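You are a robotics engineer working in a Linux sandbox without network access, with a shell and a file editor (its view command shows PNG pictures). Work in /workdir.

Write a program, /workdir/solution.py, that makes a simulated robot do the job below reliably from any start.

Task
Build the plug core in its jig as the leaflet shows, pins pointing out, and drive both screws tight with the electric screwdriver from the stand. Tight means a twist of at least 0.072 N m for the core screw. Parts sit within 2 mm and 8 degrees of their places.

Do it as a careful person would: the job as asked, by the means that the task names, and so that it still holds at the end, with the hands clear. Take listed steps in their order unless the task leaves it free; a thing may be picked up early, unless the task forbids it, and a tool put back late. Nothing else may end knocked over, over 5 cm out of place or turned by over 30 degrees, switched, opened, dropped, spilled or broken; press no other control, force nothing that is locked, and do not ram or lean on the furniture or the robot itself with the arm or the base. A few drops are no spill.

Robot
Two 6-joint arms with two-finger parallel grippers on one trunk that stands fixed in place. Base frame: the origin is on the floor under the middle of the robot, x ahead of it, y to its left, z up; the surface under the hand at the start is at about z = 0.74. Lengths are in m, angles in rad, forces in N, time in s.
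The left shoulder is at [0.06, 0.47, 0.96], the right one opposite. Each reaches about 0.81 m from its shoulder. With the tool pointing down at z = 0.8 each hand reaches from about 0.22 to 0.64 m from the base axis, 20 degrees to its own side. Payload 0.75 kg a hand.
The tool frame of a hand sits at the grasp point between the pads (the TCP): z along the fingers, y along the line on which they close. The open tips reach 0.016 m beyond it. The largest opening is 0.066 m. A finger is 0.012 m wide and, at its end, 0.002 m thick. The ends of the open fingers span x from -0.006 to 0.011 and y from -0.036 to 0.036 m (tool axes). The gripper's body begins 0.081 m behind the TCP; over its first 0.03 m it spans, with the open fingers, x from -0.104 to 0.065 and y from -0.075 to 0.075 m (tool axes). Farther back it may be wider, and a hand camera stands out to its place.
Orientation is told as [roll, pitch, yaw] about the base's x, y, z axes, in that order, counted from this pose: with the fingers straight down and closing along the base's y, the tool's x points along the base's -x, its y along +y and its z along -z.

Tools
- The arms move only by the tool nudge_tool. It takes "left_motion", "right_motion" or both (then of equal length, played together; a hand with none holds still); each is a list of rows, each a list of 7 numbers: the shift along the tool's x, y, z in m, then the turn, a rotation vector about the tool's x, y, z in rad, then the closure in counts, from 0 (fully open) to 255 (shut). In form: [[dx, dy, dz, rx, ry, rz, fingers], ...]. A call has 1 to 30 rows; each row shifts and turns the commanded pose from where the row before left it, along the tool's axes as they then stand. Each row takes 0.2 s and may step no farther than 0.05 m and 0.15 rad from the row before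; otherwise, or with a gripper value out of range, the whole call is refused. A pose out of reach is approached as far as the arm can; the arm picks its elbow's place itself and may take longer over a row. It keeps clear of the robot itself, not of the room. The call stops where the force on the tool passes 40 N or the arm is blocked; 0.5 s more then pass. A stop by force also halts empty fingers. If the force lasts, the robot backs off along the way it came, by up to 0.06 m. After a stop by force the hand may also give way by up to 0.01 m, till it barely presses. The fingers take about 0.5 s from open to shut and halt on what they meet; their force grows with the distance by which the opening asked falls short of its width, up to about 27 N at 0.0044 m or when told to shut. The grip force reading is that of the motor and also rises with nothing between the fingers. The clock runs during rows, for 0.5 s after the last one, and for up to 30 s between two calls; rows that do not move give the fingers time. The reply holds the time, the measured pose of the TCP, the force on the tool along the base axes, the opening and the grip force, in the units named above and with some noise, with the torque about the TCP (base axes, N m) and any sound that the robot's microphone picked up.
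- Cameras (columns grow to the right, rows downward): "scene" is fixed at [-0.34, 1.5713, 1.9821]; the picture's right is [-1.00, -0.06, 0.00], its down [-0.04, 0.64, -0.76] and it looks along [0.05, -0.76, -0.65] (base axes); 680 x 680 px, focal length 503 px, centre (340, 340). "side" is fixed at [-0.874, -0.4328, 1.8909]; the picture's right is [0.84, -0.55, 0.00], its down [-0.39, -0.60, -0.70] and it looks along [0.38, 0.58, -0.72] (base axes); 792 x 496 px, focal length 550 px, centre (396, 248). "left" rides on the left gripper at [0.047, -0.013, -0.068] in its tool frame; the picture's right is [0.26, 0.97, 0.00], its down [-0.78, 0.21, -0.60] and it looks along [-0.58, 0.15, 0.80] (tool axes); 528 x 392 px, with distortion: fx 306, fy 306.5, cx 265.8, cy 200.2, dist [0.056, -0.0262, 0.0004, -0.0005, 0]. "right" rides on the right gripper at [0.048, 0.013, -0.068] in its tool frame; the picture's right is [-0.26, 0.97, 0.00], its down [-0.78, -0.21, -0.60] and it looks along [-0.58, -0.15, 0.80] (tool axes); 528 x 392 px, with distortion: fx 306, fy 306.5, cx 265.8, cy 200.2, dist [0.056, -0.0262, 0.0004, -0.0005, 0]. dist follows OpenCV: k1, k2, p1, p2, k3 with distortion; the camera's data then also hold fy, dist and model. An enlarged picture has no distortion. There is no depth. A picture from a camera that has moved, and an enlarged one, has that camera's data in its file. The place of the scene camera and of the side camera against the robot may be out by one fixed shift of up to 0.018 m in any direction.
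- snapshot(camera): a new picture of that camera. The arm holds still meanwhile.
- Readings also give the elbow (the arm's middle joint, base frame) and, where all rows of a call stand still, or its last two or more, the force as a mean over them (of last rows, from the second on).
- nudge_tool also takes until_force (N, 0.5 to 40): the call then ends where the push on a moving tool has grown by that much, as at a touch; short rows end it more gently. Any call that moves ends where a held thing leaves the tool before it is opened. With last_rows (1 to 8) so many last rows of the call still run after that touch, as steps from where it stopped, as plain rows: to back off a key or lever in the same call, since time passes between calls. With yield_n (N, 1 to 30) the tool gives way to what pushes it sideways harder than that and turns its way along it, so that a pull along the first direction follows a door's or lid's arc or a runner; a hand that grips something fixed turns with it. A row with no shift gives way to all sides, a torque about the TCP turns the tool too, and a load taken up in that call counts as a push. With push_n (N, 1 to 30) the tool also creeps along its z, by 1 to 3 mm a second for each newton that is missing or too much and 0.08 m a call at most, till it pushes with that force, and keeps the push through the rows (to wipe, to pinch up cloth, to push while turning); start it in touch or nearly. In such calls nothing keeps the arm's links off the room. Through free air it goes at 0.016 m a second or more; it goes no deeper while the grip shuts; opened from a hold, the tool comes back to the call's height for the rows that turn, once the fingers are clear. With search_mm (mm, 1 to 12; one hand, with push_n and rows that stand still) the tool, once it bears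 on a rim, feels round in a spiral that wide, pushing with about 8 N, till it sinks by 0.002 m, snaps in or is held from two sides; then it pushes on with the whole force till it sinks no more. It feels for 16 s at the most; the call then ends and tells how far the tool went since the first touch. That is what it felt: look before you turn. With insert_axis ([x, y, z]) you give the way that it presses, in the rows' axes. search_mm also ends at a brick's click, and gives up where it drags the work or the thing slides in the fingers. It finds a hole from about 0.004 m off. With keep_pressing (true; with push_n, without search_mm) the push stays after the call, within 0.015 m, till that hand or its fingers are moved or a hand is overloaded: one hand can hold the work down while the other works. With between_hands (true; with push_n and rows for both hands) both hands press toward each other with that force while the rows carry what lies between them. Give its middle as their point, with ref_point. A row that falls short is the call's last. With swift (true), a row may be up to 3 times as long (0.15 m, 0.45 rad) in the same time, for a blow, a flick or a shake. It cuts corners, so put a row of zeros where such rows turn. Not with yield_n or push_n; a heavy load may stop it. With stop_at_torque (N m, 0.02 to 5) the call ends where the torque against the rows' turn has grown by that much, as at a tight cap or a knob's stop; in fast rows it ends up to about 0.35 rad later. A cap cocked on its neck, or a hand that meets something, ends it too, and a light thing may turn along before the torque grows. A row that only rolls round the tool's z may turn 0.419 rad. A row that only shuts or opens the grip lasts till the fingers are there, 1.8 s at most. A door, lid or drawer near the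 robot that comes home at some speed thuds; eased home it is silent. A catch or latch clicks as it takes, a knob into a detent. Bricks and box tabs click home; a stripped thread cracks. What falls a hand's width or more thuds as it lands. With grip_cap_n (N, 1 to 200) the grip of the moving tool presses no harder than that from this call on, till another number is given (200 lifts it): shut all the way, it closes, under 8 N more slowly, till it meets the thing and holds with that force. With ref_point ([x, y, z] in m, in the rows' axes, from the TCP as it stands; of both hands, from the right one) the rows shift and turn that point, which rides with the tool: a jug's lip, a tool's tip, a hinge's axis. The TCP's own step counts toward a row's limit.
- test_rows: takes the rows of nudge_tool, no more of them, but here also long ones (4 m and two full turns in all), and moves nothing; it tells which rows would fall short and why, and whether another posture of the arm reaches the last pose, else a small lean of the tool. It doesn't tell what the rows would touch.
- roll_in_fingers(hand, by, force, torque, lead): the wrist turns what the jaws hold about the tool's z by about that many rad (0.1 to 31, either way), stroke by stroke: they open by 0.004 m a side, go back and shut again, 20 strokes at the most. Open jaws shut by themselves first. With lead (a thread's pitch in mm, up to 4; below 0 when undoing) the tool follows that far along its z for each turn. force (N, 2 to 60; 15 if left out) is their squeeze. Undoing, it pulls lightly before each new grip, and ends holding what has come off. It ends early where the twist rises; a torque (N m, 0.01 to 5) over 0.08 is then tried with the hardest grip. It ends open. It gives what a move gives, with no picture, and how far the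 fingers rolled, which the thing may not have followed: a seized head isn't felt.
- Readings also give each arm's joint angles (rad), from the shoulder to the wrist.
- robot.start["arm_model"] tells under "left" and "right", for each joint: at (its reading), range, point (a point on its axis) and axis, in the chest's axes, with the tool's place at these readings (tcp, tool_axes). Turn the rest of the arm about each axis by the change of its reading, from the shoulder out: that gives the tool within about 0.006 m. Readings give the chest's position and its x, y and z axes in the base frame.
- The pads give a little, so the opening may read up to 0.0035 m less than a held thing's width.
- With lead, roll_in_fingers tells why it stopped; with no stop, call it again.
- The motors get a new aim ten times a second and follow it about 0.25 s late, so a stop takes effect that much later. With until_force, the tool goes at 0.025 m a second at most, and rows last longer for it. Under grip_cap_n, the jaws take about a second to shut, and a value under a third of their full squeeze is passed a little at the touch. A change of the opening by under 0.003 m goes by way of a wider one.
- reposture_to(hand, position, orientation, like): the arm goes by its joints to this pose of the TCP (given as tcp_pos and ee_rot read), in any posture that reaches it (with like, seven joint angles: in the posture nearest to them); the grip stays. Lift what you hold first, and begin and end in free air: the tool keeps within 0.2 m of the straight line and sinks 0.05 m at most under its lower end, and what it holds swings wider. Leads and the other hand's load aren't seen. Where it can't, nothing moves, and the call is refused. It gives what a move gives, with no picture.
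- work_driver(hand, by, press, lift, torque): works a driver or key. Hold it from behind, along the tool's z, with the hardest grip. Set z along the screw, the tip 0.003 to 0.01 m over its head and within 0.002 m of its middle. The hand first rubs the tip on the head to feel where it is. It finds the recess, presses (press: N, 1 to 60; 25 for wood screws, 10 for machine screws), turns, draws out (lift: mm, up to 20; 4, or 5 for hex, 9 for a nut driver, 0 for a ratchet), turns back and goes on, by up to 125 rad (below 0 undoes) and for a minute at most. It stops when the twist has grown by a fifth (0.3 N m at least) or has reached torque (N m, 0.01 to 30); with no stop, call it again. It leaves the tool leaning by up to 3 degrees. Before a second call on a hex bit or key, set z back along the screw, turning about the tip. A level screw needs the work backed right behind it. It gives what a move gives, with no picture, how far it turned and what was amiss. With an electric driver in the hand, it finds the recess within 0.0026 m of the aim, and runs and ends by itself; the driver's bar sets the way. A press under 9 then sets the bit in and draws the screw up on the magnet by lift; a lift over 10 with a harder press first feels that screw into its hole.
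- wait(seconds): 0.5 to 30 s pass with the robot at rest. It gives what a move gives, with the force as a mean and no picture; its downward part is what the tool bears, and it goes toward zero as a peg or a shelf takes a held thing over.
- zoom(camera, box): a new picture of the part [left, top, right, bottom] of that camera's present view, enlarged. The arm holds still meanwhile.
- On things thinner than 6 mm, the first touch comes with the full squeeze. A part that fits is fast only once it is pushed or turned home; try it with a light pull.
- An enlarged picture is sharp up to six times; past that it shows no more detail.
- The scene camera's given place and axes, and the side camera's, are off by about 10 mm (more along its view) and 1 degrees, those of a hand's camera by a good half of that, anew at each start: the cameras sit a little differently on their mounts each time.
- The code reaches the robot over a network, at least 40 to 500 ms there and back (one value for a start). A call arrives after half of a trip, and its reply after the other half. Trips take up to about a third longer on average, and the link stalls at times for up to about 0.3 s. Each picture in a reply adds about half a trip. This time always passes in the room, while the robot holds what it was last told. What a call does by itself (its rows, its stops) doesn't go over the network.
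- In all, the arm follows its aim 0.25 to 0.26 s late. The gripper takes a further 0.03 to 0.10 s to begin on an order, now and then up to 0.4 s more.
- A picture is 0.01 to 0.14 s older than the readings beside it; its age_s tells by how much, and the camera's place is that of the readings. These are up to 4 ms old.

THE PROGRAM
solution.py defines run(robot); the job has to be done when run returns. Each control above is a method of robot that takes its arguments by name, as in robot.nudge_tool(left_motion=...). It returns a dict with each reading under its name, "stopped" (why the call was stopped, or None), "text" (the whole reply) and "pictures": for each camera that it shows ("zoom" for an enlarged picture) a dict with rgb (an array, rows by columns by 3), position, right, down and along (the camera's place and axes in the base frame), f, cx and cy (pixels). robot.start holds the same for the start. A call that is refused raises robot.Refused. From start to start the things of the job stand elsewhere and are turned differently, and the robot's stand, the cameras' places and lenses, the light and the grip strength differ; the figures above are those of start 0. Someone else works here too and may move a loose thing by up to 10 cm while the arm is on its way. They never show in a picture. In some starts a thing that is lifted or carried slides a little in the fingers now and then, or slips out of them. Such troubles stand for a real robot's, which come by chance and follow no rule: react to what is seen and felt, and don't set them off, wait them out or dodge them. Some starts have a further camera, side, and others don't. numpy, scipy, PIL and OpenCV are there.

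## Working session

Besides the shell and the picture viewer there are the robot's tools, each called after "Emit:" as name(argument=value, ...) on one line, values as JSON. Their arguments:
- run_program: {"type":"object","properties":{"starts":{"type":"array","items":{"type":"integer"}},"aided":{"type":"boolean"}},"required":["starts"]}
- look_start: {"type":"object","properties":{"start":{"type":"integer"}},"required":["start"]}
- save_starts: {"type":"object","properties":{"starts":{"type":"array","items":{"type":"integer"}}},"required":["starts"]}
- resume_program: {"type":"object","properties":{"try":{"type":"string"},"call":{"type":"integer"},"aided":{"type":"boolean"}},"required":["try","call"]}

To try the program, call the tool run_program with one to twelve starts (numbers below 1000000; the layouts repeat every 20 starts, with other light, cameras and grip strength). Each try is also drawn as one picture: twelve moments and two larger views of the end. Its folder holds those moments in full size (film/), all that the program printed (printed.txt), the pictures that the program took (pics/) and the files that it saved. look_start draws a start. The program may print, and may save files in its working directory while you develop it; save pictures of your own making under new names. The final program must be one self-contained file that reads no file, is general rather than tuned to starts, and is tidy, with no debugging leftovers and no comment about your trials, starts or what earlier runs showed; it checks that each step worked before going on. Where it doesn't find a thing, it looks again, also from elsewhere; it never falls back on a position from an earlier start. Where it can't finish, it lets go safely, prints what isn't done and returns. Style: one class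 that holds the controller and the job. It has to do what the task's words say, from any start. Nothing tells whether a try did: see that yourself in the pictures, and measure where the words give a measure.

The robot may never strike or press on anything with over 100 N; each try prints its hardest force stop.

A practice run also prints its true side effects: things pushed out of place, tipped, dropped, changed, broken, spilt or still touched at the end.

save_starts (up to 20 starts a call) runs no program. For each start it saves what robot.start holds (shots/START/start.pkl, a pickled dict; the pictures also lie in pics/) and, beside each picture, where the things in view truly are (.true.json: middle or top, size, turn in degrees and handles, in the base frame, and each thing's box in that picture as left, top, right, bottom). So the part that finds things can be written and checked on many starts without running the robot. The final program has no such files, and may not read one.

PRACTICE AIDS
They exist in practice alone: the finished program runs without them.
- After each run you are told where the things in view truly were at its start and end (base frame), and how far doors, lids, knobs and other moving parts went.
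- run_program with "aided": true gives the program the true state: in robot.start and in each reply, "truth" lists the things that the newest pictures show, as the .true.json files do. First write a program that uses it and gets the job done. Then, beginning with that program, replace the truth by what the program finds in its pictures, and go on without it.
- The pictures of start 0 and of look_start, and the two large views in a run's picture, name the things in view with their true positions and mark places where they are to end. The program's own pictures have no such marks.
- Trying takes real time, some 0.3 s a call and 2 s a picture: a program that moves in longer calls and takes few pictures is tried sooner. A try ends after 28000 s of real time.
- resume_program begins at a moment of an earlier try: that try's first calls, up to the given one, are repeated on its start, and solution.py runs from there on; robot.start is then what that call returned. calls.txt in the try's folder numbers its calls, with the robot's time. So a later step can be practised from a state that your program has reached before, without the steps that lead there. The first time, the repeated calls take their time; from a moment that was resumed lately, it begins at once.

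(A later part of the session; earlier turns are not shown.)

```bash
cd /workdir && cat src/c_vision.py
```

```text
# ---------------------------------------------------------------- pictures

NEAR = 0.01


def project(picture, points):
    """Pixels of points given in the camera's frame."""
    return points[..., :2] / np.maximum(points[..., 2:], 1e-4) * picture["f"] + picture["centre"]


def sight_lines(picture, pixels):
    flat = (np.asarray(pixels, float) - picture["centre"]) / picture["f"]
    return np.concatenate([flat, np.ones_like(flat[..., :1])], -1)


def as_picture(reply):
    return {"rgb": reply["rgb"].astype(np.float32), "f": reply["f"],
            "centre": np.array([reply["cx"], reply["cy"]]) - 0.5}


def shrunk(picture, factor):
    rgb = cv2.resize(picture["rgb"], None, fx=1 / factor, fy=1 / factor, interpolation=cv2.INTER_AREA)
    return dict(picture, rgb=rgb, f=picture["f"] / factor, centre=(picture["centre"] + 0.5) / factor - 0.5)


def sample(image, pixels, mode=cv2.INTER_LINEAR):
    grid = np.asarray(pixels, np.float32).reshape(len(pixels), -1, 2)
    values = cv2.remap(image, grid, None, mode, borderMode=cv2.BORDER_REPLICATE)
    return values.reshape(np.shape(pixels)[:-1] + image.shape[2:])


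def in_front(loop):
    """The part of a polygon that lies in front of the camera."""
    kept = []
    for a, b in zip(loop, np.roll(loop, -1, 0)):
        if a[2] >= NEAR:
            kept.append(a)
        if (a[2] >= NEAR) != (b[2] >= NEAR):
            kept.append(a + (b - a) * (NEAR - a[2]) / (b[2] - a[2]))
    return np.array(kept).reshape(-1, 3)


def render(picture, bodies, ground):
    """Flat colours, inverse depth and body number at each pixel, for bodies posed in the camera's frame."""
    height, width = picture["rgb"].shape[:2]
    nearness = np.zeros((height, width), np.float32)
    face_at = np.zeros((height, width), np.int32)
    colours, owners = [ground], [-1]
    across = ((np.arange(width) - picture["centre"][0]) / picture["f"]).astype(np.float32)
    down = ((np.arange(height) - picture["centre"][1]) / picture["f"]).astype(np.float32)
    for number, body in enumerate(bodies):
        model, pose = body["model"], body["pose"]
        points = apply(pose, model["points"])
        pixels = project(picture, points)
        normals = model["normal"] @ pose[:3, :3].T
        offsets = np.sum(normals * apply(pose, model["centre"]), 1)
        cut = points[:, 2].min() < NEAR
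        if not cut and (np.any(pixels.max(0) < 0) or np.any(pixels.min(0) > (width, height))):
            continue
        for face in np.flatnonzero(offsets < -1e-6):
            loops = [project(picture, in_front(points[s])) if cut else pixels[s] for s in model["loops"][face]]
            if not len(loops[0]):
                continue
            x0, y0 = np.maximum(loops[0].min(0), 0).astype(int)
            x1, y1 = np.minimum(loops[0].max(0) + 2, (width, height)).astype(int)
            if x0 >= x1 or y0 >= y1:
                continue
            mask = np.zeros((y1 - y0, x1 - x0), np.uint8)
            cv2.fillPoly(mask, [((p - (x0, y0)) * 16).astype(np.int32) for p in loops if len(p)], 1, shift=4)
            a, b, c = (normals[face] / offsets[face]).tolist()
            depths = np.maximum(points[model["loops"][face][0], 2], NEAR)
            plane = np.clip(a * across[x0:x1] + (b * down[y0:y1, None] + c), 1 / depths.max(), 1 / depths.min())
            nearer = (mask > 0) & (plane > nearness[y0:y1, x0:x1])
            nearness[y0:y1, x0:x1][nearer] = plane[nearer]
            face_at[y0:y1, x0:x1][nearer] = len(colours)
            colours.append(model["colour"][face])
            owners.append(number)
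    return np.array(colours, np.float32)[face_at], nearness, np.array(owners, np.float32)[face_at]


def visible_edges(picture, body, drawing, spacing=5.0):
    """Points on the body's edges that should show, with the change of colour expected across each."""
    colours, nearness, _ = drawing
    model, pose = body["model"], body["pose"]
    start, end = apply(pose, model["start"]), apply(pose, model["end"])
    facing = [np.sum(model[side] @ pose[:3, :3].T * (start + end), 1) < 0 for side in ("one side", "other side")]
    sharp = np.sum(model["one side"] * model["other side"], 1) < 0.75
    shown = (facing[0] != facing[1]) | (facing[0] & facing[1] & sharp)
    lengths = np.minimum(length(project(picture, end) - project(picture, start)), 600) * shown
    ends = np.cumsum(lengths)
    along = np.arange(spacing / 2, ends[-1], spacing)
    edge = np.searchsorted(ends, along)
    share = ((ends[edge] - along) / lengths[edge])[:, None]
    local = model["start"][edge] * share + model["end"][edge] * (1 - share)
    points = apply(pose, local)
    pixels = project(picture, points)
    tangent = unit(project(picture, points + 0.01 * (end - start)[edge]) - pixels)
    normal = tangent[:, ::-1] * (1, -1)
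    found = {"local": local, "pixel": pixels, "normal": normal, "trust": model["trust"][edge],
             "change": np.zeros_like(local)}
    if not len(local):
        return found
    sides = pixels[:, None] + normal[:, None] * np.array([-1.6, 1.6])[:, None]
    colour = sample(colours, sides, cv2.INTER_NEAREST)
    change = colour[:, 1] - colour[:, 0]
    nearest = 1 / np.maximum(sample(nearness, sides, cv2.INTER_NEAREST).min(1), 1e-3)
    keep = (length(change) > 0.15 * length(colour.mean(1)) + 6) & (points[:, 2] > NEAR)
    keep &= points[:, 2] < nearest * (1 + 3 / picture["f"]) + 0.5 * MM
    keep &= np.all((pixels > 3) & (pixels < np.array(colours.shape[1::-1]) - 4), 1)
    if "known" in picture:
        keep &= sample(picture["known"]["edges"], project(picture["known"], points)) < 0.5
    found["change"] = unit(change)
    return {key: value[keep] for key, value in found.items()}


def edge_candidates(picture, edges, reach):
    """For each edge point the offsets (pixels along its normal) and strengths of the likeliest edges."""
    offsets = np.arange(-reach - 2, reach + 3)
    normal = edges["normal"][:, None]
    line = edges["pixel"][:, None] + normal * offsets[:, None]
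    profile = sum(sample(picture["rgb"], line + k * normal[..., ::-1] * (1, -1)) for k in (-2, -1, 0, 1, 2)) / 5
    slope = profile[:, 2:] - profile[:, :-2]
    rise = np.einsum("nkc,nc->nk", slope, edges["change"])
    before, here, after = rise[:, :-2], rise[:, 1:-1], rise[:, 2:]
    contrast = np.maximum(here, 0) ** 2 / (length(slope[:, 1:-1]) + 1) / (length(profile[:, 2:-2]) + 60)
    strength = np.where((here > before) & (here >= after), contrast ** 2 / (contrast ** 2 + 0.06 ** 2), 0)
    place = offsets[2:-2] + 0.5 * (after - before) / np.maximum(2 * here - before - after, 1e-6)
    best = np.argsort(-strength, 1)[:, :4]
    return np.clip(np.take_along_axis(place, best, 1), -99, 99), np.take_along_axis(strength, best, 1)


def edge_jacobian(picture, points, normal, pose):
    """How far edge points move along their normals (pixels) per step of the pose that carries them."""
    pull = np.c_[normal, -np.sum(normal * points[:, :2], 1) / points[:, 2]] * picture["f"] / points[:, 2:]
    return np.hstack([pull @ pose[:3, :3], np.cross(points - pose[:3, 3], pull) @ pose[:3, :3]])


def refine(picture, bodies, groups, ground, reaches=(10, 4)):
    """Fits bodies to the picture's edges, moving them in place.

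    A group has a `pose` (camera frame), the `spread` by which that may be off and the `step` taken
    so far; it carries all bodies that list it in their `groups`, and all groups that list it too.
    Each fitted body gets `match`, the share of its edges found, and `shown`, their length in pixels.
    """
    names = list(groups)
    stiffness = np.concatenate([groups[name]["spread"] for name in names]) ** -2.0
    fitted = [body for body in bodies if body.get("fitted", body["groups"])]
    for reach in reaches:
        drawing = render(picture, bodies, ground)
        parts = []
        for number, body in enumerate(fitted):
            edges = body["edges"] = visible_edges(picture, body, drawing)
            body["match"], body["shown"] = 0.0, 5.0 * edges["trust"].sum()
            if len(edges["trust"]):
                points = apply(body["pose"], edges["local"])
                rows = [edge_jacobian(picture, points, edges["normal"], groups[name]["pose"])
                        * (name in body["groups"]) for name in names]
                parts.append((np.hstack(rows), *edge_candidates(picture, edges, reach), edges["trust"],
                              np.full(len(points), number)))
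        if not parts:
            return
        rows, places, strengths, trust, owner = map(np.concatenate, zip(*parts))
        taken = np.concatenate([groups[name]["step"] for name in names])
        step = np.zeros(len(taken))
        for width in np.geomspace(0.6 * reach, max(0.9, 0.15 * reach), 12):
            odds = strengths * np.exp(-0.5 * ((places - (rows @ step)[:, None]) / width) ** 2)
            total = odds.sum(1) + 1e-9
            weight = trust * total / (total + 0.15) / 1.5 ** 2
            normal = rows.T @ (rows * weight[:, None]) + np.diag(stiffness)
            step = np.linalg.solve(normal, rows.T @ (weight * (odds * places).sum(1) / total) - stiffness * taken)
        hit = np.minimum(1, 3 * strengths * np.exp(-0.5 * ((places - (rows @ step)[:, None]) / 1.3) ** 2)).max(1)
        for number in np.unique(owner):
            fitted[number]["match"] = np.average(hit[owner == number], weights=trust[owner == number])
        covariance = np.linalg.inv(normal)
        for k, name in enumerate(names):
            groups[name]["doubt"] = covariance[6 * k:6 * k + 6, 6 * k:6 * k + 6]
            move_group(bodies, groups, name, step[6 * k:6 * k + 6])


def move_group(bodies, groups, name, step):
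    group = groups[name]
    axes, pivot = group["pose"][:3, :3], group["pose"][:3, 3]
    change = frame(turn(axes @ step[3:]), pivot + axes @ step[:3]) @ frame(None, -pivot)
    group["step"] = group["step"] + step
    for item in [*bodies, *groups.values()]:
        if item is group or name in item.get("groups", ()):
            item["pose"] = change @ item["pose"]


def restart_group(bodies, groups, name, step):
    """Moves a group and takes its new pose for the likeliest."""
    move_group(bodies, groups, name, step)
    groups[name]["step"] = np.zeros(6)


def slopes_of(picture, margin):
    """Colour gradients (rows by columns by 6), evened out for contrast, with a blank margin round them."""
    rgb = cv2.GaussianBlur(picture["rgb"], (0, 0), 0.8)
    slopes = np.concatenate([cv2.Sobel(rgb, -1, 1, 0), cv2.Sobel(rgb, -1, 0, 1)], 2)
    slopes /= (length(slopes) + 0.25 * (length(rgb) + 60))[..., None]
    return np.pad(slopes, ((margin, margin), (margin, margin), (0, 0)))


def best_shift(picture, bodies, groups, name, ground, reach, trials=((0, 0, 0, 0, 0, 0),)):
    """Slides a group over the picture by up to `reach` pixels, after each trial step.

    Returns how well its edges fit at best, and the step that brings it there.
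    """
    drawing = render(picture, bodies, ground)
    members = [(body["pose"], visible_edges(picture, body, drawing, 2.0))
               for body in bodies if name in body["groups"] and body.get("fitted", True)]
    points = np.vstack([apply(pose, edges["local"]) for pose, edges in members])
    if len(points) < 8:
        return 0.0, np.zeros(6)
    few = slice(None, None, 1 + len(points) // 300)
    normal, change, trust = (np.concatenate([edges[key] for _, edges in members])[few]
                             for key in ("normal", "change", "trust"))
    wanted = (normal[:, :, None] * change[:, None, :]).reshape(-1, 6).astype(np.float32)
    slopes = slopes_of(picture, reach)
    pose, size = groups[name]["pose"], 2 * reach + 1
    offsets = np.stack(np.meshgrid(np.arange(size), np.arange(size)), -1) - reach
    best = (-1.0, None)
    for trial in trials:
        tried = moved(pose, np.array(trial, float))
        there = apply(tried @ inverse(pose), points[few])
        pixels = np.clip(np.rint(project(picture, there)).astype(int), 0, np.array(picture["rgb"].shape[1::-1]) - 1)
        votes = sum(weight * np.maximum(slopes[y:y + size, x:x + size] @ want, 0) ** 2
                    for (x, y), want, weight in zip(pixels, wanted, trust.tolist())) / trust.sum()
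        votes = votes * (1 - 0.12 * (length(offsets) / reach) ** 2)
        if votes.max() > best[0]:
            middle = there.mean(0)
            sight = sight_lines(picture, project(picture, middle) + offsets.reshape(-1, 2)[votes.argmax()])
            best = (float(votes.max()), step_between(pose, shifted(tried, sight * middle[2] - middle)))
    return best


def copies(bodies, groups):
    return [dict(body) for body in bodies], {name: dict(group) for name, group in groups.items()}


def evidence(bodies):
    """The length of edges found, less a penalty for those missed, in pixels."""
    return sum(body["shown"] * (body["match"] - 0.5) for body in bodies if body["fitted"])


def track(picture, bodies, groups):
    """The bodies and groups fitted to the picture; a group that fits badly is sought farther off."""
    def settled(scene):
        refine(shrunk(picture, 2), *scene, GREEN, (8, 4))
        refine(picture, *scene, GREEN, (5, 3))
        return scene

    best = settled(copies(bodies, groups))
    small = shrunk(picture, 3)
    for number, name in enumerate(groups):
        if all(body["match"] > 0.85 for body in best[0] if body["name"] == name):
            continue
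        scene = copies(*best) if number else copies(bodies, groups)
        move_group(*scene, name, -scene[1][name]["step"])
        doubt, distance = groups[name]["spread"], length(groups[name]["pose"][:3, 3])
        reach = int(np.clip(3 * doubt[:3].max() / distance * small["f"], 3, 60))
        trials = np.pad(lattice(*[(0, -1.5 * angle, 1.5 * angle) if angle > 0.6 * doubt[3:].max() else (0,)
                                  for angle in doubt[3:]]), ((0, 0), (3, 0)))
        move_group(*scene, name, best_shift(small, *scene, name, GREEN, reach, trials)[1])
        best = max(best, settled(scene), key=lambda fit: evidence(fit[0]))
    return best


def colour_masks(picture):
    """Where the picture shows each colour of the job, judged against the green of the table."""
    def shades(rgb):
        return cv2.split(cv2.cvtColor(rgb, cv2.COLOR_RGB2HSV))

    rgb = cv2.GaussianBlur(picture["rgb"], (0, 0), 0.7)
    hue, depth, value = shades(rgb)
    table = (abs(hue - 155) < 35) & (depth > 0.2) & (value > 45)
    if table.mean() > 0.03:
        hue, depth, value = shades(rgb * np.float32(GREEN / np.median(rgb[table], 0)))
    return {"green": (abs(hue - 155) < 25) & (depth > 0.22) & (value > 55),
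            "blue": (abs(hue - 222) < 22) & (depth > 0.45) & (value > 70),
            "orange": (abs(hue - 15) < 13) & (depth > 0.45) & (value > 110),
            "red": (abs(hue - 180) > 167) & (depth > 0.45) & (value > 90),
            "brass": (abs(hue - 60) < 33) & (depth > 0.3) & (value > 70),
            "pale": (depth < 0.2) & (value > 145),
            "grey": (depth < np.where(abs(hue - 222) < 30, 0.42, 0.2)) & (value < 190),
            "black": (depth < 0.35) & (value < 70)}


def edge_field(rgb):
    """At each pixel the strength of the edge, as a vector at twice its angle."""
    across, down = np.split(slopes_of({"rgb": rgb}, 0), 2, -1)
    return np.stack([np.sum(across ** 2 - down ** 2, -1), np.sum(2 * across * down, -1)], -1)


def outline_fits(picture, votes, model, poses, reach):
    """Slides the model's outline in each pose over a map of votes; the poses so found, best first.

    Where the edges of known things are marked in the picture, all its other edges vote too.
    """
    def cut(image):
        return cv2.warpAffine(cv2.GaussianBlur(image, (0, 0), 0.4 / scale), np.c_[np.eye(2) * scale, slack - corner],
                              (56 + 2 * slack,) * 2)

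    middle = model["points"].mean(0)
    centre = apply(poses[0], middle)
    scale = 22 * centre[2] / picture["f"] / length(model["points"] - middle).max()
    slack = int(reach / centre[2] * picture["f"] * scale) + 1
    corner = project(picture, centre) * scale - 28
    window = {"rgb": np.zeros((56, 56, 3)), "f": picture["f"] * scale, "centre": picture["centre"] * scale - corner}
    clues = cut(votes)
    if "known" in picture:
        clues = np.dstack([clues, edge_field(cut(picture["rgb"])) * cut(1 - picture["known"]["edges"])[..., None]])
    fits = []
    for pose in poses:
        colours, _, outline = render(window, [{"model": model, "pose": pose}], BLUE)
        pattern = (outline + 1) / max(np.sum(outline + 1), 1)
        if "known" in picture:
            pattern = np.dstack([0.12 * (outline + 1), edge_field(colours)])
            pattern /= 10 * length(pattern.ravel()) + 1
        _, score, _, place = cv2.minMaxLoc(cv2.matchTemplate(clues, pattern, cv2.TM_CCORR))
        shift = (np.array(place) - slack) * centre[2] / window["f"]
        fits.append((score, shifted(pose, np.r_[shift, 0])))
    return sorted(fits, key=lambda fit: -fit[0])


def fit_to_looks(looks, model, pose, doubt):
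    """Fits one thing to pictures from several places; returns its pose and its body in each of them."""
    middle = apply(pose, model["points"].mean(0))
    weights, pulls, found = np.zeros((6, 6)), np.zeros(6), []
    for look in looks:
        to_camera = inverse(look["camera"])
        pivot = facing(apply(to_camera, middle))
        body = {"name": "sought", "model": model, "pose": to_camera @ pose, "groups": ["sought"], "fitted": True}
        bodies, groups = track(look, [*look["bodies"], body],
                               {"sought": {"pose": pivot, "spread": doubt, "step": np.zeros(6)}})
        axes = np.kron(np.eye(2), (look["camera"] @ pivot)[:3, :3])
        weight = axes / spread(1, 1, 8, 3, 3, 1) ** 2 * (0.01 + bodies[-1]["match"] ** 4)
        weights, pulls = weights + weight @ axes.T, pulls + weight @ groups["sought"]["step"]
        found.append(bodies[-1])
    step = np.linalg.solve(weights, pulls)
    return frame(turn(step[3:]), middle + step[:3]) @ frame(None, -middle) @ pose, found


def fit_small_hold(picture, bodies, groups, name, firmness):
    """The body of a part that may have slid and swung between the pads, and whether it shows clearly.

    A glossy face may have any colour, so only where edges run counts. `firmness` is the share by which
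    a swung part must fit better.
    """
    small, pivot = shrunk(picture, 2), groups[name]["pose"]
    body = next(body for body in bodies if body["name"] == name)
    reach = int(8 * MM / pivot[2, 3] * small["f"])
    edges = np.pad(edge_field(small["rgb"]), ((reach, reach), (reach, reach), (0, 0)))
    pixels = project(small, pivot[:3, 3]) + np.stack(np.meshgrid(*[np.arange(-reach, reach + 1)] * 2), -1)
    slides = apply(inverse(pivot), sight_lines(small, pixels) * pivot[2, 3]) * (1, 1, 0)
    painted, fits = dict(body["model"], colour=255 * abs(body["model"]["normal"])), []
    for swing in 12 * np.sinh(np.linspace(-2.2, 2.2, 19)) * DEG:
        pose = pivot @ frame(about_y(swing)) @ inverse(pivot) @ body["pose"]
        colours, _, owners = render(small, [bodies[0], {"model": painted, "pose": pose}], GREEN)
        drawn = edge_field(colours) * (cv2.dilate(np.uint8(owners == 0), np.ones((5, 5))) == 0)[..., None]
        found = cv2.matchTemplate(edges, drawn, cv2.TM_CCORR) * (abs(slides[..., 1]) < 0.8 * MM)
        gain = (found.max() - 0.08 * np.sum(drawn ** 2)) * (1 - firmness * np.tanh(abs(swing) / (10 * DEG)))
        step = np.r_[slides.reshape(-1, 3)[found.argmax()], 0, swing, 0]
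        fits.append((gain, found.max() / (np.sum(drawn ** 2) + 1), step))
    _, clarity, step = max(fits, key=lambda fit: fit[0])
    restart_group(bodies, groups, name, step)
    refine(picture, bodies, groups, GREEN, (3,))
    return body, clarity > 0.25


def fit_large_hold(picture, bodies, groups, name):
    """The body of a large thing that may have slid and swung between the pads, fitted from many beginnings."""
    small, fits = shrunk(picture, 3), []
    for slide, depth, swing in lattice((0, -5, 5), (0, -5, 5) if name == "driver" else (0,), (0, -7, 7, -16, 16)):
        fits.append(copies([body for body in bodies if body["name"] in ("fingers", name)], groups))
        restart_group(*fits[-1], name, spread(slide, 0, depth, 0, swing, 0))
        refine(small, *fits[-1], GREEN, (8, 5, 3))
    fits = [track(picture, *fit)[0] for fit in sorted(fits, key=lambda fit: -evidence(fit[0]))[:4]]
    return max(fits, key=evidence)[-1]
```

```bash
cd /workdir && cat src/e_job.py
```

```text
# ---------------------------------------------------------------- the job

# The leaflet's steps in their order: each part, what it goes into, and where.
SEATS = {
    "shell": ("jig", at(0, 0, JIG_FLOOR)),
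    "first fork": ("shell", at(5.95, 6.78, SLOT_FLOOR)),
    "second fork": ("shell", at(5.95, -6.78, SLOT_FLOOR)),
    "divider": ("shell", at(5.45, 0, SLOT_FLOOR)),
    "cutout": ("shell", at(-14.05, 0, SLOT_FLOOR)),
    "carrier": ("shell", at(26.5, 0, SLOT_FLOOR)),
    "cover": ("shell", at(0, 0, SHELL_FLANGE)),
    "first screw": ("cover", at(0, SCREW_HOLE, 4)),
    "second screw": ("cover", at(0, -SCREW_HOLE, 4)),
}
SEAT_DEPTHS = {"shell": 6, "fork": 8, "divider": 8, "cutout": 8, "carrier": 8, "cover": 4, "screw": 12}
GUIDED = 4
ENTRY_TILTS = {"shell": (1.5, 1.5), "fork": (9, 3.5), "divider": (10, 3), "cutout": (5, 6), "carrier": (4, 5),
               "cover": (-1, -1), "screw": (5, 5)}
SCREWS = ("first screw", "second screw")
DRIVER_SOCKET = at(0, 0, 6)
DRIVER_WEIGHT, DRIVING_PRESS = 2.5, 17.0
COLOURS = {"holder": "orange", "tray": "blue", "stand": "pale", "jig": "pale", "shell": "grey", "cover": "grey",
           "cutout": "pale", "fork": "brass", "divider": "black", "carrier": "black", "screw": "black",
           "driver": "black"}
BOLTED = ("stand", "jig")
FIXTURES = ("holder", "tray", *BOLTED)
NAMES = (*FIXTURES, *SEATS, "driver", "leaflet")

ARM_DOUBT = np.r_[np.array([1.2, 1.2, 1.5, 2.5, 2.5, 2.5]) * DEG, 0.02, 0.02, spread(1.5, 1.5, 1.5, 0.5, 0.5, 0.5),
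                  np.full(3, 1.0 * MM)]
FAR, CLOSE = spread(15, 15, 10, 3, 3, 4), spread(5, 5, 2, 0.2, 0.2, 3)
SEATED, UNPROVEN = spread(0.5, 0.5, 0.003, 0.01, 0.01, 2), spread(0.4, 0.4, 2, 2, 2, 3)
THREADED, LOOSE = spread(0.25, 0.25, 3, 0.01, 0.01, 0.01), spread(3, 3, 0.15, 3, 3, 6)
HELD, HELD_DRIVER = spread(1.5, 0.3, 0.15, 0.4, 3, 1.5), spread(3, 0.3, 3, 0.3, 3, 0.5)
PINCHED, MEASURED = spread(0.2, 0.2, 0.01, 0.02, 0.02, 1.5), np.full(6, 1e-6)
LYING, LEANING = spread(1.5, 1.5, 0.3, 2, 2, 6), spread(1.5, 1.5, 0.3, 5, 5, 9)
POCKETED, TOTTERING = spread(0.7, 0.7, 0.1, 0.5, 0.5, 2.5), spread(0.7, 0.7, 0.3, 12, 12, 0.01)
TOUCH, BUMP = 3.0, 14.0
HOVER = 0.035
DETOUR = 8.0
OPEN = 66.0


def worth(guess):
    """How well pictures bear out a guess at a part's pose; lying flat is likelier than leaning."""
    return evidence(guess["bodies"]) * (0.7 if guess["rest"] is None else 1)


class PlugCoreJob:
    """The controller of both arms and the job that they do.

    A step that goes wrong but can be tried again raises InterruptedError; RuntimeError ends the job.
    """

    def __init__(self, robot):
        self.robot = robot
        self.joints, self.aim, self.mount, self.nominal_mount = {}, {}, {}, {}
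        self.bias = {hand: np.zeros(6) for hand in HANDS}
        self.lean = {hand: np.zeros(6) for hand in HANDS}
        self.closure = {hand: 0 for hand in HANDS}
        self.load = {hand: 0.0 for hand in HANDS}
        self.parked = set()
        self.take(robot.start)
        # One Kalman filter holds the errors of both arms and the places of all free-standing things.
        sizes = [len(ARM_DOUBT)] * 2 + [4] * len(NAMES)
        self.slots = dict(zip(HANDS + NAMES, np.split(np.arange(sum(sizes)), np.cumsum(sizes))))
        self.estimate = np.zeros(sum(sizes))
        self.covariance = np.diag(np.r_[ARM_DOUBT, ARM_DOUBT, np.zeros(4 * len(NAMES))] ** 2)
        # What bears each thing (None if it stands free), its pose on that, and the socket's pose if it is in one.
        self.base, self.local, self.socket = {}, {}, {}
        self.done, self.loose, self.last_seen = set(), list(SCREWS), {}
        self.overviews = []
        self.setbacks, self.chance = 0, np.random.default_rng(0)

    # ------------------------------------------------------------ where things are

    def tool(self, hand):
        return true_pose(hand, self.joints[hand], self.estimate[self.slots[hand]])

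    def camera(self, hand):
        return self.tool(hand) @ self.mount[hand]

    def joints_for(self, hand, poses):
        """The readings at which the tool truly has one or many poses."""
        errors = self.estimate[self.slots[hand]]
        joints = backward(hand, frame(None, -errors[14:]) @ poses @ inverse(moved(np.eye(4), errors[8:14])))
        return joints - joint_errors(joints - joint_errors(joints, errors), errors)

    def pose_of(self, name, estimate=None):
        if name in HANDS:
            return self.tool(name)
        if self.base[name]:
            return self.pose_of(self.base[name]) @ self.local[name]
        place = (self.estimate if estimate is None else estimate)[self.slots[name]]
        return frame(about_z(place[3]), place[:3]) @ self.local[name]

    def stack_under(self, name):
        """The thing and all that bears it, from the bottom up."""
        return [*self.stack_under(self.base[name]), name] if self.base.get(name) else [name]

    def note_standing(self, name, pose, doubt=0.1, height_doubt=0.3 * MM):
        self.base[name], self.local[name], self.socket[name] = None, frame(pose[:3, :3]), None
        self.restart(self.slots[name], np.r_[pose[:3, 3], 0], [doubt, doubt, height_doubt, 10 * doubt])

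    def restart(self, slot, values, doubts):
        self.estimate[slot] = values
        self.covariance[slot, :] = self.covariance[:, slot] = 0
        self.covariance[slot, slot] = np.square(doubts)

    def note_carried(self, name, base, pose):
        self.base[name], self.local[name], self.socket[name] = base, inverse(self.pose_of(base)) @ pose, None

    def note_seated(self, name, base, socket):
        self.base[name], self.local[name], self.socket[name] = base, socket, socket

    def forget(self, name):
        self.last_seen[name] = self.middle_of(name)
        for other in [other for other in self.base if name in self.stack_under(other)]:
            del self.base[other]

    def learn(self, hand, name, seen, doubt):
        """Corrects the arm's errors and the thing's place by the pose in which the camera saw it."""
        def surprise(estimate):
            camera = true_pose(hand, self.joints[hand], estimate[self.slots[hand]]) @ self.mount[hand]
            return step_between(seen, inverse(camera) @ self.pose_of(name, estimate) @ inverse(self.local[name]))

        slot = self.slots[name]
        if name not in BOLTED:
            self.covariance[slot, slot] += np.square([1 * MM, 1 * MM, 0, 1 * DEG])
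        along_sight = np.r_[0.004 * seen[:3, 3] @ seen[:3, :3], 0, 0, 0]
        noise = 9 * doubt + np.diag(spread(0.15, 0.15, 0.15, 0.4, 0.4, 0.3) ** 2) + np.outer(along_sight, along_sight)
        estimate, slopes = self.estimate, np.zeros((6, len(self.estimate)))
        for first in (True, False, False):
            gap = surprise(estimate)
            for index in np.r_[self.slots[hand], slot]:
                slopes[:, index] = (surprise(estimate + 1e-5 * (np.arange(len(estimate)) == index)) - gap) / 1e-5
            if first:
                self.oddness = gap @ np.linalg.solve(slopes @ self.covariance @ slopes.T + noise, gap)
                if self.oddness > 25 and name not in BOLTED:
                    self.covariance[slot, slot] += np.square([30 * MM, 30 * MM, 0, 20 * DEG])
            gain = self.covariance @ slopes.T @ np.linalg.inv(slopes @ self.covariance @ slopes.T + noise)
            estimate = self.estimate - gain @ (gap + slopes @ (self.estimate - estimate))
        self.estimate, self.covariance = estimate, self.covariance - gain @ slopes @ self.covariance
        self.covariance = (self.covariance + self.covariance.T) / 2

    # ------------------------------------------------------------ moving

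    def take(self, reply):
        self.reading = reply
        for hand in HANDS:
            rotation = Rotation.from_euler("xyz", reply[hand + "_ee_rot"]).as_matrix() @ FINGERS_DOWN
            self.joints[hand] = backward(hand, frame(rotation, reply[hand + "_tcp_pos"]))

    def opening(self, hand):
        return self.reading[hand + "_width"] / MM

    def force(self, hand):
        """What pushes on the tool, the weight of what it carries aside."""
        felt = self.reading.get(hand + "_mean force", self.reading[hand + "_contact_force"])
        return np.array(felt) + UP * self.weight_in(hand)

    def weight_in(self, hand):
        return DRIVER_WEIGHT * (self.base.get("driver") == hand)

    def aim_for(self, hand, joints):
        """The aim at which the joints, friction aside, come to rest at those angles."""
        return joints - sag(hand, joints, self.load[hand] + self.weight_in(hand)) + self.bias[hand]

    def reset_aim(self, hand):
        """Makes the commanded pose known, without moving far."""
        self.aim[hand] = self.aim_for(hand, self.joints[hand])
        self.lean[hand] = np.zeros(6)
        pose = forward(hand, self.aim[hand])
        angles = Rotation.from_matrix(pose[:3, :3] @ FINGERS_DOWN).as_euler("xyz")
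        self.take(self.robot.reposture_to(hand=hand, position=pose[:3, 3].tolist(), orientation=angles.tolist()))

    def send(self, hand, aims):
        """Commands the joints' aims row by row."""
        rows = []
        for aim in aims:
            for count in itertools.count(2):
                poses = [forward(hand, joints) for joints in np.linspace(self.aim[hand], aim, count)]
                steps = np.array([step_between(*pair) for pair in zip(poses, poses[1:])])
                if length(steps[:, :3]).max() < 0.047 and length(steps[:, 3:]).max() < 0.145:
                    break
            rows += [step + [self.closure[hand]] for step in steps.tolist()]
            self.aim[hand] = aim
        for first in range(0, len(rows), 30):
            self.take(self.robot.nudge_tool(**{hand + "_motion": rows[first:first + 30]}))
            reason = self.reading["stopped"]
            if reason:
                self.load[hand] = 0
                self.reset_aim(hand)
                raise InterruptedError(reason)

    def steer(self, hand, route, free=True, extra=0.0):
        """Leads the joints along a route, aiming far enough ahead to overcome their friction.

        In free air, what the joints still lack afterwards is added to later aims.
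        """
        here, lean, aims = self.joints[hand], self.lean[hand], []
        play = PLAY + PLAY_PER_NEWTON * self.weight_in(hand)
        for joints in route:
            share = np.clip((joints - here) / (0.0006, 0.001, 0.002, 0.002, 0.002, 0.004), -1, 1)
            here, lean = joints, share * play + (1 - abs(share)) * lean
            aims.append(self.aim_for(hand, joints) + lean)
        self.send(hand, np.array(aims) + extra)
        ahead = here + lean - self.joints[hand]
        self.lean[hand] = np.clip(ahead, -play, play)
        if free and length(self.force(hand) * (0.4, 0.4, 1)) < TOUCH + 0.5:
            change = (ahead - self.lean[hand]) * (0.7, 0.7, 0.6, 0.4, 0.25, 0.4)
            self.bias[hand] = np.clip(self.bias[hand] + change, -0.025, 0.025)

    def approach(self, hand, goal, point=TIP, tolerance=0.7 * MM, tries=6, stride=8 * MM):
        """Brings a point of the tool straight to its goal, correcting by the readings on the way."""
        start = self.tool(hand)
        way = gap_between(start, goal, point)
        count = int(length(way[:3]) / stride) + 1
        for k in range(1, count + tries):
            share = min(k / count, 1)
            rotation = turn(share * way[3:]) @ start[:3, :3]
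            target = frame(rotation, apply(start, point) + share * way[:3] - rotation @ point)
            self.steer(hand, [self.joints_toward(hand, target, point)])
            if length(self.force(hand)) > BUMP:
                self.relax(hand)
                raise InterruptedError("the hand has met something")
            gap = gap_between(self.tool(hand), goal, point)
            if k >= count and length(gap[:3] * (1, 1, 0.7)) < tolerance and length(gap[3:]) < 20 * tolerance:
                break

    def lower(self, hand, goal, point=TIP, stride=2 * MM, touch=TOUCH):
        """Lets a point of the tool down till it is at its goal or something bears it."""
        def left():
            return -gap_between(self.tool(hand), goal, point)[2]

        weight = self.load[hand]
        for _ in range(int(left() / stride) + 6):
            before = left()
            if before < 0.7 * MM or self.force(hand)[2] > touch:
                break
            self.steer(hand, [self.joints_toward(hand, raised(goal, max(before - stride, 0)), point)], False)
            self.load[hand] -= 1.0 * (before - left() < 0.3 * MM)
        self.load[hand] = weight

    def relax(self, hand):
        """Takes the push off the joints, so that the arm stays put when the fingers open or shut."""
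        self.lean[hand] = np.zeros(6)
        self.steer(hand, [self.joints[hand]], False)

    def joints_toward(self, hand, goal, point):
        """Joints that put the point at its goal, sparing the sticky big joints where the wrist can do it."""
        gap = gap_between(self.tool(hand), goal, point)
        if length(gap[:3]) > 4 * MM or length(gap[3:]) > 3 * DEG:
            return self.joints_for(hand, goal)
        weights = 1 / spread(0.2, 0.2, 0.4, 0.6, 0.6, 0.6)
        slopes = arm_jacobian(hand, self.joints[hand], point) * weights[:, None]
        reluctance = np.array([0.006, 0.006, 0.003, 0.02, 0.02, 0.05]) ** -2
        return self.joints[hand] + np.linalg.solve(slopes.T @ slopes + np.diag(reluctance), slopes.T @ (gap * weights))

    def set_fingers(self, hand, opening):
        self.closure[hand] = int(round(255 * (1 - np.clip(opening / OPEN, 0, 1))))
        self.send(hand, [self.aim[hand]])

    def obstacles(self, *ignored):
        return height_maps([{"model": SHAPES[kind_of(name)], "pose": self.pose_of(name)}
                            for name, base in self.base.items() if name not in ignored and base not in HANDS])

    def clearance(self, hand, poses, opening, maps):
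        """For each pose of the tool, the height to spare under hand and forearm."""
        spare = [headroom(heights, poses, points) - margin * MM
                 for heights, points, margin in zip(maps, hand_points(opening), (0.6, 2, 7))]
        forearm = forearm_points(hand, backward(hand, poses))
        return np.min([*spare, np.min(forearm[..., 2] - height_under(maps[-1], forearm), 1)], 0)

    def route_to(self, hand, goal):
        """Joint angles, row by row, that lift the hand over what stands between it and the goal."""
        start, maps = self.tool(hand), self.obstacles()
        errors = self.estimate[self.slots[hand]]
        load = [apply(self.local[name], SHAPES[kind_of(name)]["points"][::4])
                for name, base in self.base.items() if base == hand]
        best = (-np.inf, None)
        for rise, pull in sorted(itertools.product((0, 0.03, 0.06, 0.1, 0.15, 0.21, 0.28), (0, 0.05, 0.11)), key=sum):
            level = min(start[2, 3], goal[2, 3]) + rise
            up, down = (self.joints_for(hand, np.array([raised(pose, share * max(level - pose[2, 3], 0))
< truncated lines 285-374 >
...        if not base:
                self.learn(hand, name, group["pose"], group["doubt"])
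            elif name in seen:
                self.local[name] = inverse(poses[base]) @ poses[name]
        return seen

    def find_mount(self, hand):
        """Finds how the camera sits on the hand from the outline of its fingers."""
        fits = []
        for opening in (40, OPEN):
            self.set_fingers(hand, opening)
            picture = self.picture(hand)
            pose = inverse(self.nominal_mount[hand])
            fingers = {"name": "fingers", "model": fingers_shape(self.opening(hand)), "pose": pose,
                       "groups": ["fingers"], "fitted": True}
            groups = {"fingers": {"pose": pose, "spread": spread(6, 6, 6, 0.4, 0.4, 0.4), "step": np.zeros(6)}}
            trials = [np.r_[pose[2, :3] * depth * MM, 0, 0, 0] for depth in range(-12, 13, 3)]
            step = best_shift(shrunk(picture, 3), [fingers], groups, "fingers", GREEN, 25, trials)[1]
            move_group([fingers], groups, "fingers", step)
            fits += [body for body in track(picture, [fingers], groups)[0] if body["match"] > 0.55]
        if fits:
            steps = [step_between(pose, body["pose"]) for body in fits]
            self.mount[hand] = inverse(moved(pose, np.mean(steps, 0)))
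        return bool(fits)

    def scan(self, hand):
        """Looks over the hand's whole view for those large things whose places are unknown."""
        wide = self.picture(hand)
        masks = colour_masks(wide)
        self.overviews.append((hand, self.joints[hand], wide, masks))
        for name in FIXTURES:
            if name in self.base and self.share_in_view(hand, wide, name) > 0.7:
                if not self.study(hand, wide, {name: FAR}) and name not in BOLTED:
                    self.forget(name)
        for name in (*FIXTURES, "shell", "cover", *{"driver"} & set(self.last_seen)):
            for votes, point in self.patches(hand, wide, masks, name) if name not in self.base else ():
                if self.recognise(hand, wide, votes, point, name):
                    break
        return wide, masks

    def share_in_view(self, hand, picture, name):
        bodies, _ = self.scene(hand, {})
        body = next(body for body in bodies if body["name"] == name)
        pixels = project(picture, apply(body["pose"], body["model"]["points"]))
        free = sample(render(picture, bodies[:1], GREEN)[2], pixels, cv2.INTER_NEAREST) < 0
        return np.mean(free & np.all((pixels > 0) & (pixels < picture["rgb"].shape[1::-1]), 1))

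    def votes_for(self, hand, picture, masks, name):
        """For each pixel 1 if it has the thing's colour, -1 if not, and 0 if something known may have it there."""
        colour, (bodies, _) = COLOURS[kind_of(name)], self.scene(hand, {})
        shades, _, owners = render(picture, bodies, GREEN)
        alike = [number for number, body in enumerate(bodies)
                 if body["name"] in ("fingers", "driver", "leaflet") or COLOURS[kind_of(body["name"])] == colour]
        known = np.isin(owners, alike) | (colour == "black") & (shades.max(2) < 70)
        return np.float32(np.where(masks[colour], 1, -1) * (cv2.dilate(np.uint8(known), np.ones((5, 5))) == 0))

    def patches(self, hand, picture, masks, name):
        """Patches of the thing's colour and size that nothing known explains: votes for it, and its place."""
        kind, camera, votes = kind_of(name), self.camera(hand), self.votes_for(hand, picture, masks, name)
        mark, size = (masks["red"], 0.02) if kind == "stand" else (masks[COLOURS[kind]], size_of(name))
        heights = self.obstacles(*NAMES * (name in FIXTURES))[0] + (0.108 if kind == "stand" else 0.006)
        found = []
        for outline in cv2.findContours(np.uint8(mark & (votes != 0)), cv2.RETR_LIST, cv2.CHAIN_APPROX_NONE)[0]:
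            if cv2.contourArea(outline, True) < -6:
                middle, sides, _ = cv2.minAreaRect(outline)
                depths = np.arange(0.05, 0.7, MM)
                sight = apply(camera, np.outer(depths, sight_lines(picture, middle)))
                hit = np.argmax(sight[:, 2] < height_under(heights, sight))
                ratio = (max(sides) + 1) * depths[hit] / picture["f"] / size
                if hit and 0.4 < ratio < 1.7 and self.on_bench(sight[hit]):
                    found.append((abs(np.log(ratio)), sight[hit]))
        return [(votes, point) for _, point in sorted(found, key=lambda patch: patch[0])[:3]]

    def on_bench(self, points, margin=0.0):
        """Whether points lie over this station's part of the bench, to which the jig is bolted."""
        if "jig" not in self.base:
            return np.all(abs(points[..., :2] - (0.44, 0)) < (0.28, 0.52), -1)
        return np.all(abs(apply(inverse(self.pose_of("jig")), points)[..., :2]) + margin < (0.385, 0.23), -1)

    def likely_poses(self, hand, picture, votes, spot, kind, rests, count, reach):
        """The attitudes and poses (camera frame) in which a thing near that spot fits the picture, best first."""
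        options, stride = [], 6 if size_of(kind) > 0.1 else 15
        for rest in rests:
            yaws = np.arange(0, 360 if abs(rest[2, 2]) < 0.999 else ALIKE_AFTER.get(kind, 360), stride) - 180
            poses = inverse(self.camera(hand)) @ np.array([frame(about_z(yaw * DEG), spot) @ rest for yaw in yaws])
            options += [(score, kind, rest, pose)
                        for score, pose in outline_fits(picture, votes, SHAPES[kind], poses, reach)[:count]]
        return [option[1:] for option in sorted(options, key=lambda option: -option[0]) if option[0] > 0.3]

    def best_pose(self, hand, picture, name, options, doubt):
        """Fits the options to the picture's edges and returns the best one's body, with its attitude and doubt."""
        fits = []
        for kind, rest, pose in options:
            bodies = self.scene(hand, {})[0][:1 if name in FIXTURES else None]
            bodies.append({"name": name, "kind": kind, "rest": rest, "model": SHAPES[kind], "pose": pose,
                           "groups": [name], "fitted": True})
            if kind == "stand":
                bodies.insert(1, dict(bodies[-1], name="driver", model=SHAPES["driver"], fitted=False))
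            pivot = frame(self.camera(hand)[:3, :3].T, pose[:3, 3])
            groups = {name: {"pose": pivot, "spread": doubt, "step": np.zeros(6)}}
            refine(shrunk(picture, 3), bodies, groups, GREEN, (8, 5, 3))
            fits.append((bodies, groups))
        fits = [track(picture, *fit) for fit in sorted(fits, key=lambda fit: -evidence(fit[0]))[:4]]
        bodies, groups = max(fits, key=lambda fit: evidence(fit[0]))
        return dict(bodies[-1], doubt=groups[name].get("doubt"))

    def recognise(self, hand, wide, votes, point, name):
        """Tries a large thing in every attitude on a patch of its colour, and notes it if it fits."""
        kind, size = kind_of(name), size_of(name)
        spot = np.r_[point[:2], TABLE if name in FIXTURES else height_under(self.obstacles()[0], point)]
        options = [option for rival in (("shell", "cover") if kind in ("shell", "cover") else (kind,))
                   for option in self.likely_poses(hand, wide, votes, spot, rival, resting_poses(rival), 8, size / 3)]
        if not options:
            return False
        close = self.picture(hand, apply(self.camera(hand) @ options[0][2], SHAPES[kind]["points"].mean(0)),
                             0.8 * size + 0.01)
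        found = [self.best_pose(hand, close, name, options, spread(15, 15, 10, 3, 3, 10))]
        prop = self.prop_near(spot, size) if name in self.last_seen and name not in FIXTURES else None
        if prop and found[0]["match"] < 0.75 and name != "driver":
            options += self.likely_poses(hand, wide, votes, spot, kind, leaning_poses(kind), 2, size / 3)
            found.append(self.best_pose(hand, close, name, options, spread(5, 5, 5, 12, 12, 12)))
        body = max(found, key=lambda body: evidence([body]))
        if body["match"] < 0.6 or body["kind"] != kind or body["shown"] < 1.3 * size / body["pose"][2, 3] * close["f"]:
            return False
        pose = self.camera(hand) @ body["pose"]
        rest = max(resting_poses(kind), key=lambda rest: rest[2, :3] @ pose[2, :3])
        if prop and rest[2, :3] @ pose[2, :3] < np.cos(6 * DEG):
            self.note_carried(name, prop, pose)
            return True
        self.note_standing(name, laid_flat(pose, rest, spot[2]), height_doubt=(0.3 if name in FIXTURES else 2) * MM)
        self.learn(hand, name, body["pose"] @ inverse(self.local[name]), body["doubt"])
        if name == "stand" and "driver" not in (*self.base, *self.last_seen):
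            self.note_seated("driver", "stand", DRIVER_SOCKET)
        return True

    def close_look(self, hand, name, point, reach):
        """A close picture of where a small part may lie, and its likeliest poses there, each with its attitude."""
        kind, size = kind_of(name), size_of(name)
        prop = self.prop_near(point, size)
        if prop:
            self.study(hand, self.picture(hand, point, 0.07), self.doubts_about(hand, prop))
        look = self.picture(hand, point, reach + size)
        look.update(camera=self.camera(hand), bodies=self.scene(hand, {})[0])
        brush = np.ones((2 + int(MM / length(point - look["camera"][:3, 3]) * look["f"]),) * 2)
        edges = cv2.morphologyEx(render(look, look["bodies"], GREEN)[0].sum(2), cv2.MORPH_GRADIENT, brush)
        look["known"] = dict(look, edges=np.float32(edges > 0))
        votes = self.votes_for(hand, look, colour_masks(look), name)
        spot, options, guesses = np.r_[point[:2], height_under(self.obstacles()[0], point)], [], []
        for flat in (True, False)[:1 + bool(prop)]:
            rests = resting_poses(kind) if flat else leaning_poses(kind)
            for _, rest, pose in self.likely_poses(hand, look, votes, spot, kind, rests, 3 if flat else 1, reach)[:8]:
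                options.append((rest if flat else None, look["camera"] @ pose))
        if prop == "holder":
            pockets = [self.pose_of(prop) @ at(*POCKETS[other], SLOT_FLOOR) for other in POCKETS if kind in other]
            options += [(None, pose) for pose in pockets if length(pose[:3, 3] - point) < reach + size / 2]
        for rest, pose in options:
            pose, bodies = fit_to_looks([look], SHAPES[kind], pose, LEANING if rest is None else LYING)
            guesses.append({"pose": pose, "rest": rest, "bodies": bodies})
        return look, sorted(guesses, key=worth, reverse=True)[:5]

    def identify(self, name, look, guesses):
        """Tests guesses at a small part's pose from two more sides, and notes the best if it holds."""
        model, looks = SHAPES[kind_of(name)], [look]
        point = apply(guesses[0]["pose"], model["points"].mean(0))
        views = self.views_of(point, 0.15, (5, -10, 20), 0.7) + self.views_of(point, 0.24, (5, -10, 20, -30), 0.5)
        for hand, pose in views[:2]:
            self.travel(hand, pose)
            look, more = self.close_look(hand, name, point, 10 * MM)
            looks, guesses = looks + [look], guesses + more
        heights = self.obstacles()[0]
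        for guess in guesses:
            pose, rest = fit_to_looks(looks, model, guess["pose"], LOOSE)[0], guess["rest"]
            if rest is not None:
                points = apply(pose, np.vstack([model["points"], model["centre"]]))
                floors = height_under(heights, points)
                pose = laid_flat(pose, rest, floors[abs(floors - points[:, 2].min()).argmin()])
            guess.update(pose=pose, bodies=fit_to_looks(looks, model, pose, spread(1.5, 1.5, 0.15, 1, 1, 1.8))[1])
        best = max(guesses, key=worth)
        if not views or evidence(best["bodies"]) < 130 or np.mean([body["match"] for body in best["bodies"]]) < 0.68:
            return False
        if best["rest"] is None:
            self.note_carried(name, self.prop_near(point, 0.1), best["pose"])
        else:
            self.note_standing(name, best["pose"], 5 * MM)
        return True

    def prop_near(self, point, reach):
        """The fixture, if any, against which a thing at that point may lean."""
        gaps = [(max((abs(apply(inverse(self.pose_of(name)), point)) - SHAPES[name]["points"].max(0))[:2]), name)
                for name in FIXTURES if name in self.base]
        return min(gaps + [(reach / 2, "")])[1]

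    def find_leaflet(self):
        """Finds the leaflet's easel as a long straight border between green table and white paper."""
        cell = 0.005
        ground = lattice(np.arange(0, 1.1, cell), np.arange(-0.8, 0.8, cell), [TABLE]).reshape(220, 320, 3)
        green = pale = np.zeros(ground.shape[:2], bool)
        for hand, joints, picture, masks in self.overviews:
            camera = true_pose(hand, joints, self.estimate[self.slots[hand]]) @ self.mount[hand]
            pixels = np.float32(project(picture, apply(inverse(camera), ground)))
            green = green | (cv2.remap(np.uint8(masks["green"]), pixels, None, cv2.INTER_NEAREST) > 0)
            pale = pale | (cv2.remap(np.uint8(masks["pale"]), pixels, None, cv2.INTER_NEAREST) > 0)
        votes = np.float32(np.where(green, -1, pale))
        offsets = lattice(np.arange(-55, 56), np.arange(-55, 56), [0]).reshape(111, 111, 3) * cell
        fits = []
        for yaw in np.arange(-135, -44, 1.5) * DEG:
            along, back, _ = np.moveaxis(offsets @ about_z(yaw), -1, 0)
            stencil = np.where((abs(along) < 0.21) & (back > 0), 1, -1) * (abs(along) < 0.25) * (abs(back) < 0.03)
            scores = cv2.filter2D(votes, -1, np.float32(stencil / abs(stencil).sum())) * (ground[..., 0] < 0.75)
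            scores *= abs(ground[..., 1]) < 0.45
            fits.append((scores.max(), frame(about_z(yaw), ground.reshape(-1, 3)[scores.argmax()])))
        score, pose = max(fits, key=lambda fit: fit[0])
        if score > 0.45:
            self.note_standing("leaflet", pose)
            for name in [name for name in SEATS if name in self.base]:
                along, back, _ = apply(inverse(pose), self.middle_of(name))
                if back > 0 and abs(along) < 0.21 + back:
                    del self.base[name]

    def survey(self):
        """Looks over the bench from above with both hands."""
        for hand in HANDS:
            self.reset_aim(hand)
        for pitch, heading in ((-8, 0), (5, 20), (-15, -20)):
            for hand, side in (("right", -1), ("left", 1)):
                for y in (0.02, 0.14, 0.26)[::-side]:
                    self.travel(hand, hand_pose((0.25, side * y, 1.04), -side * (8 + heading) * DEG, pitch * DEG))
                    if hand in self.mount or self.find_mount(hand):
                        self.scan(hand)
            self.find_leaflet()
            if all(name in self.base for name in (*FIXTURES, "leaflet")):
                break
```

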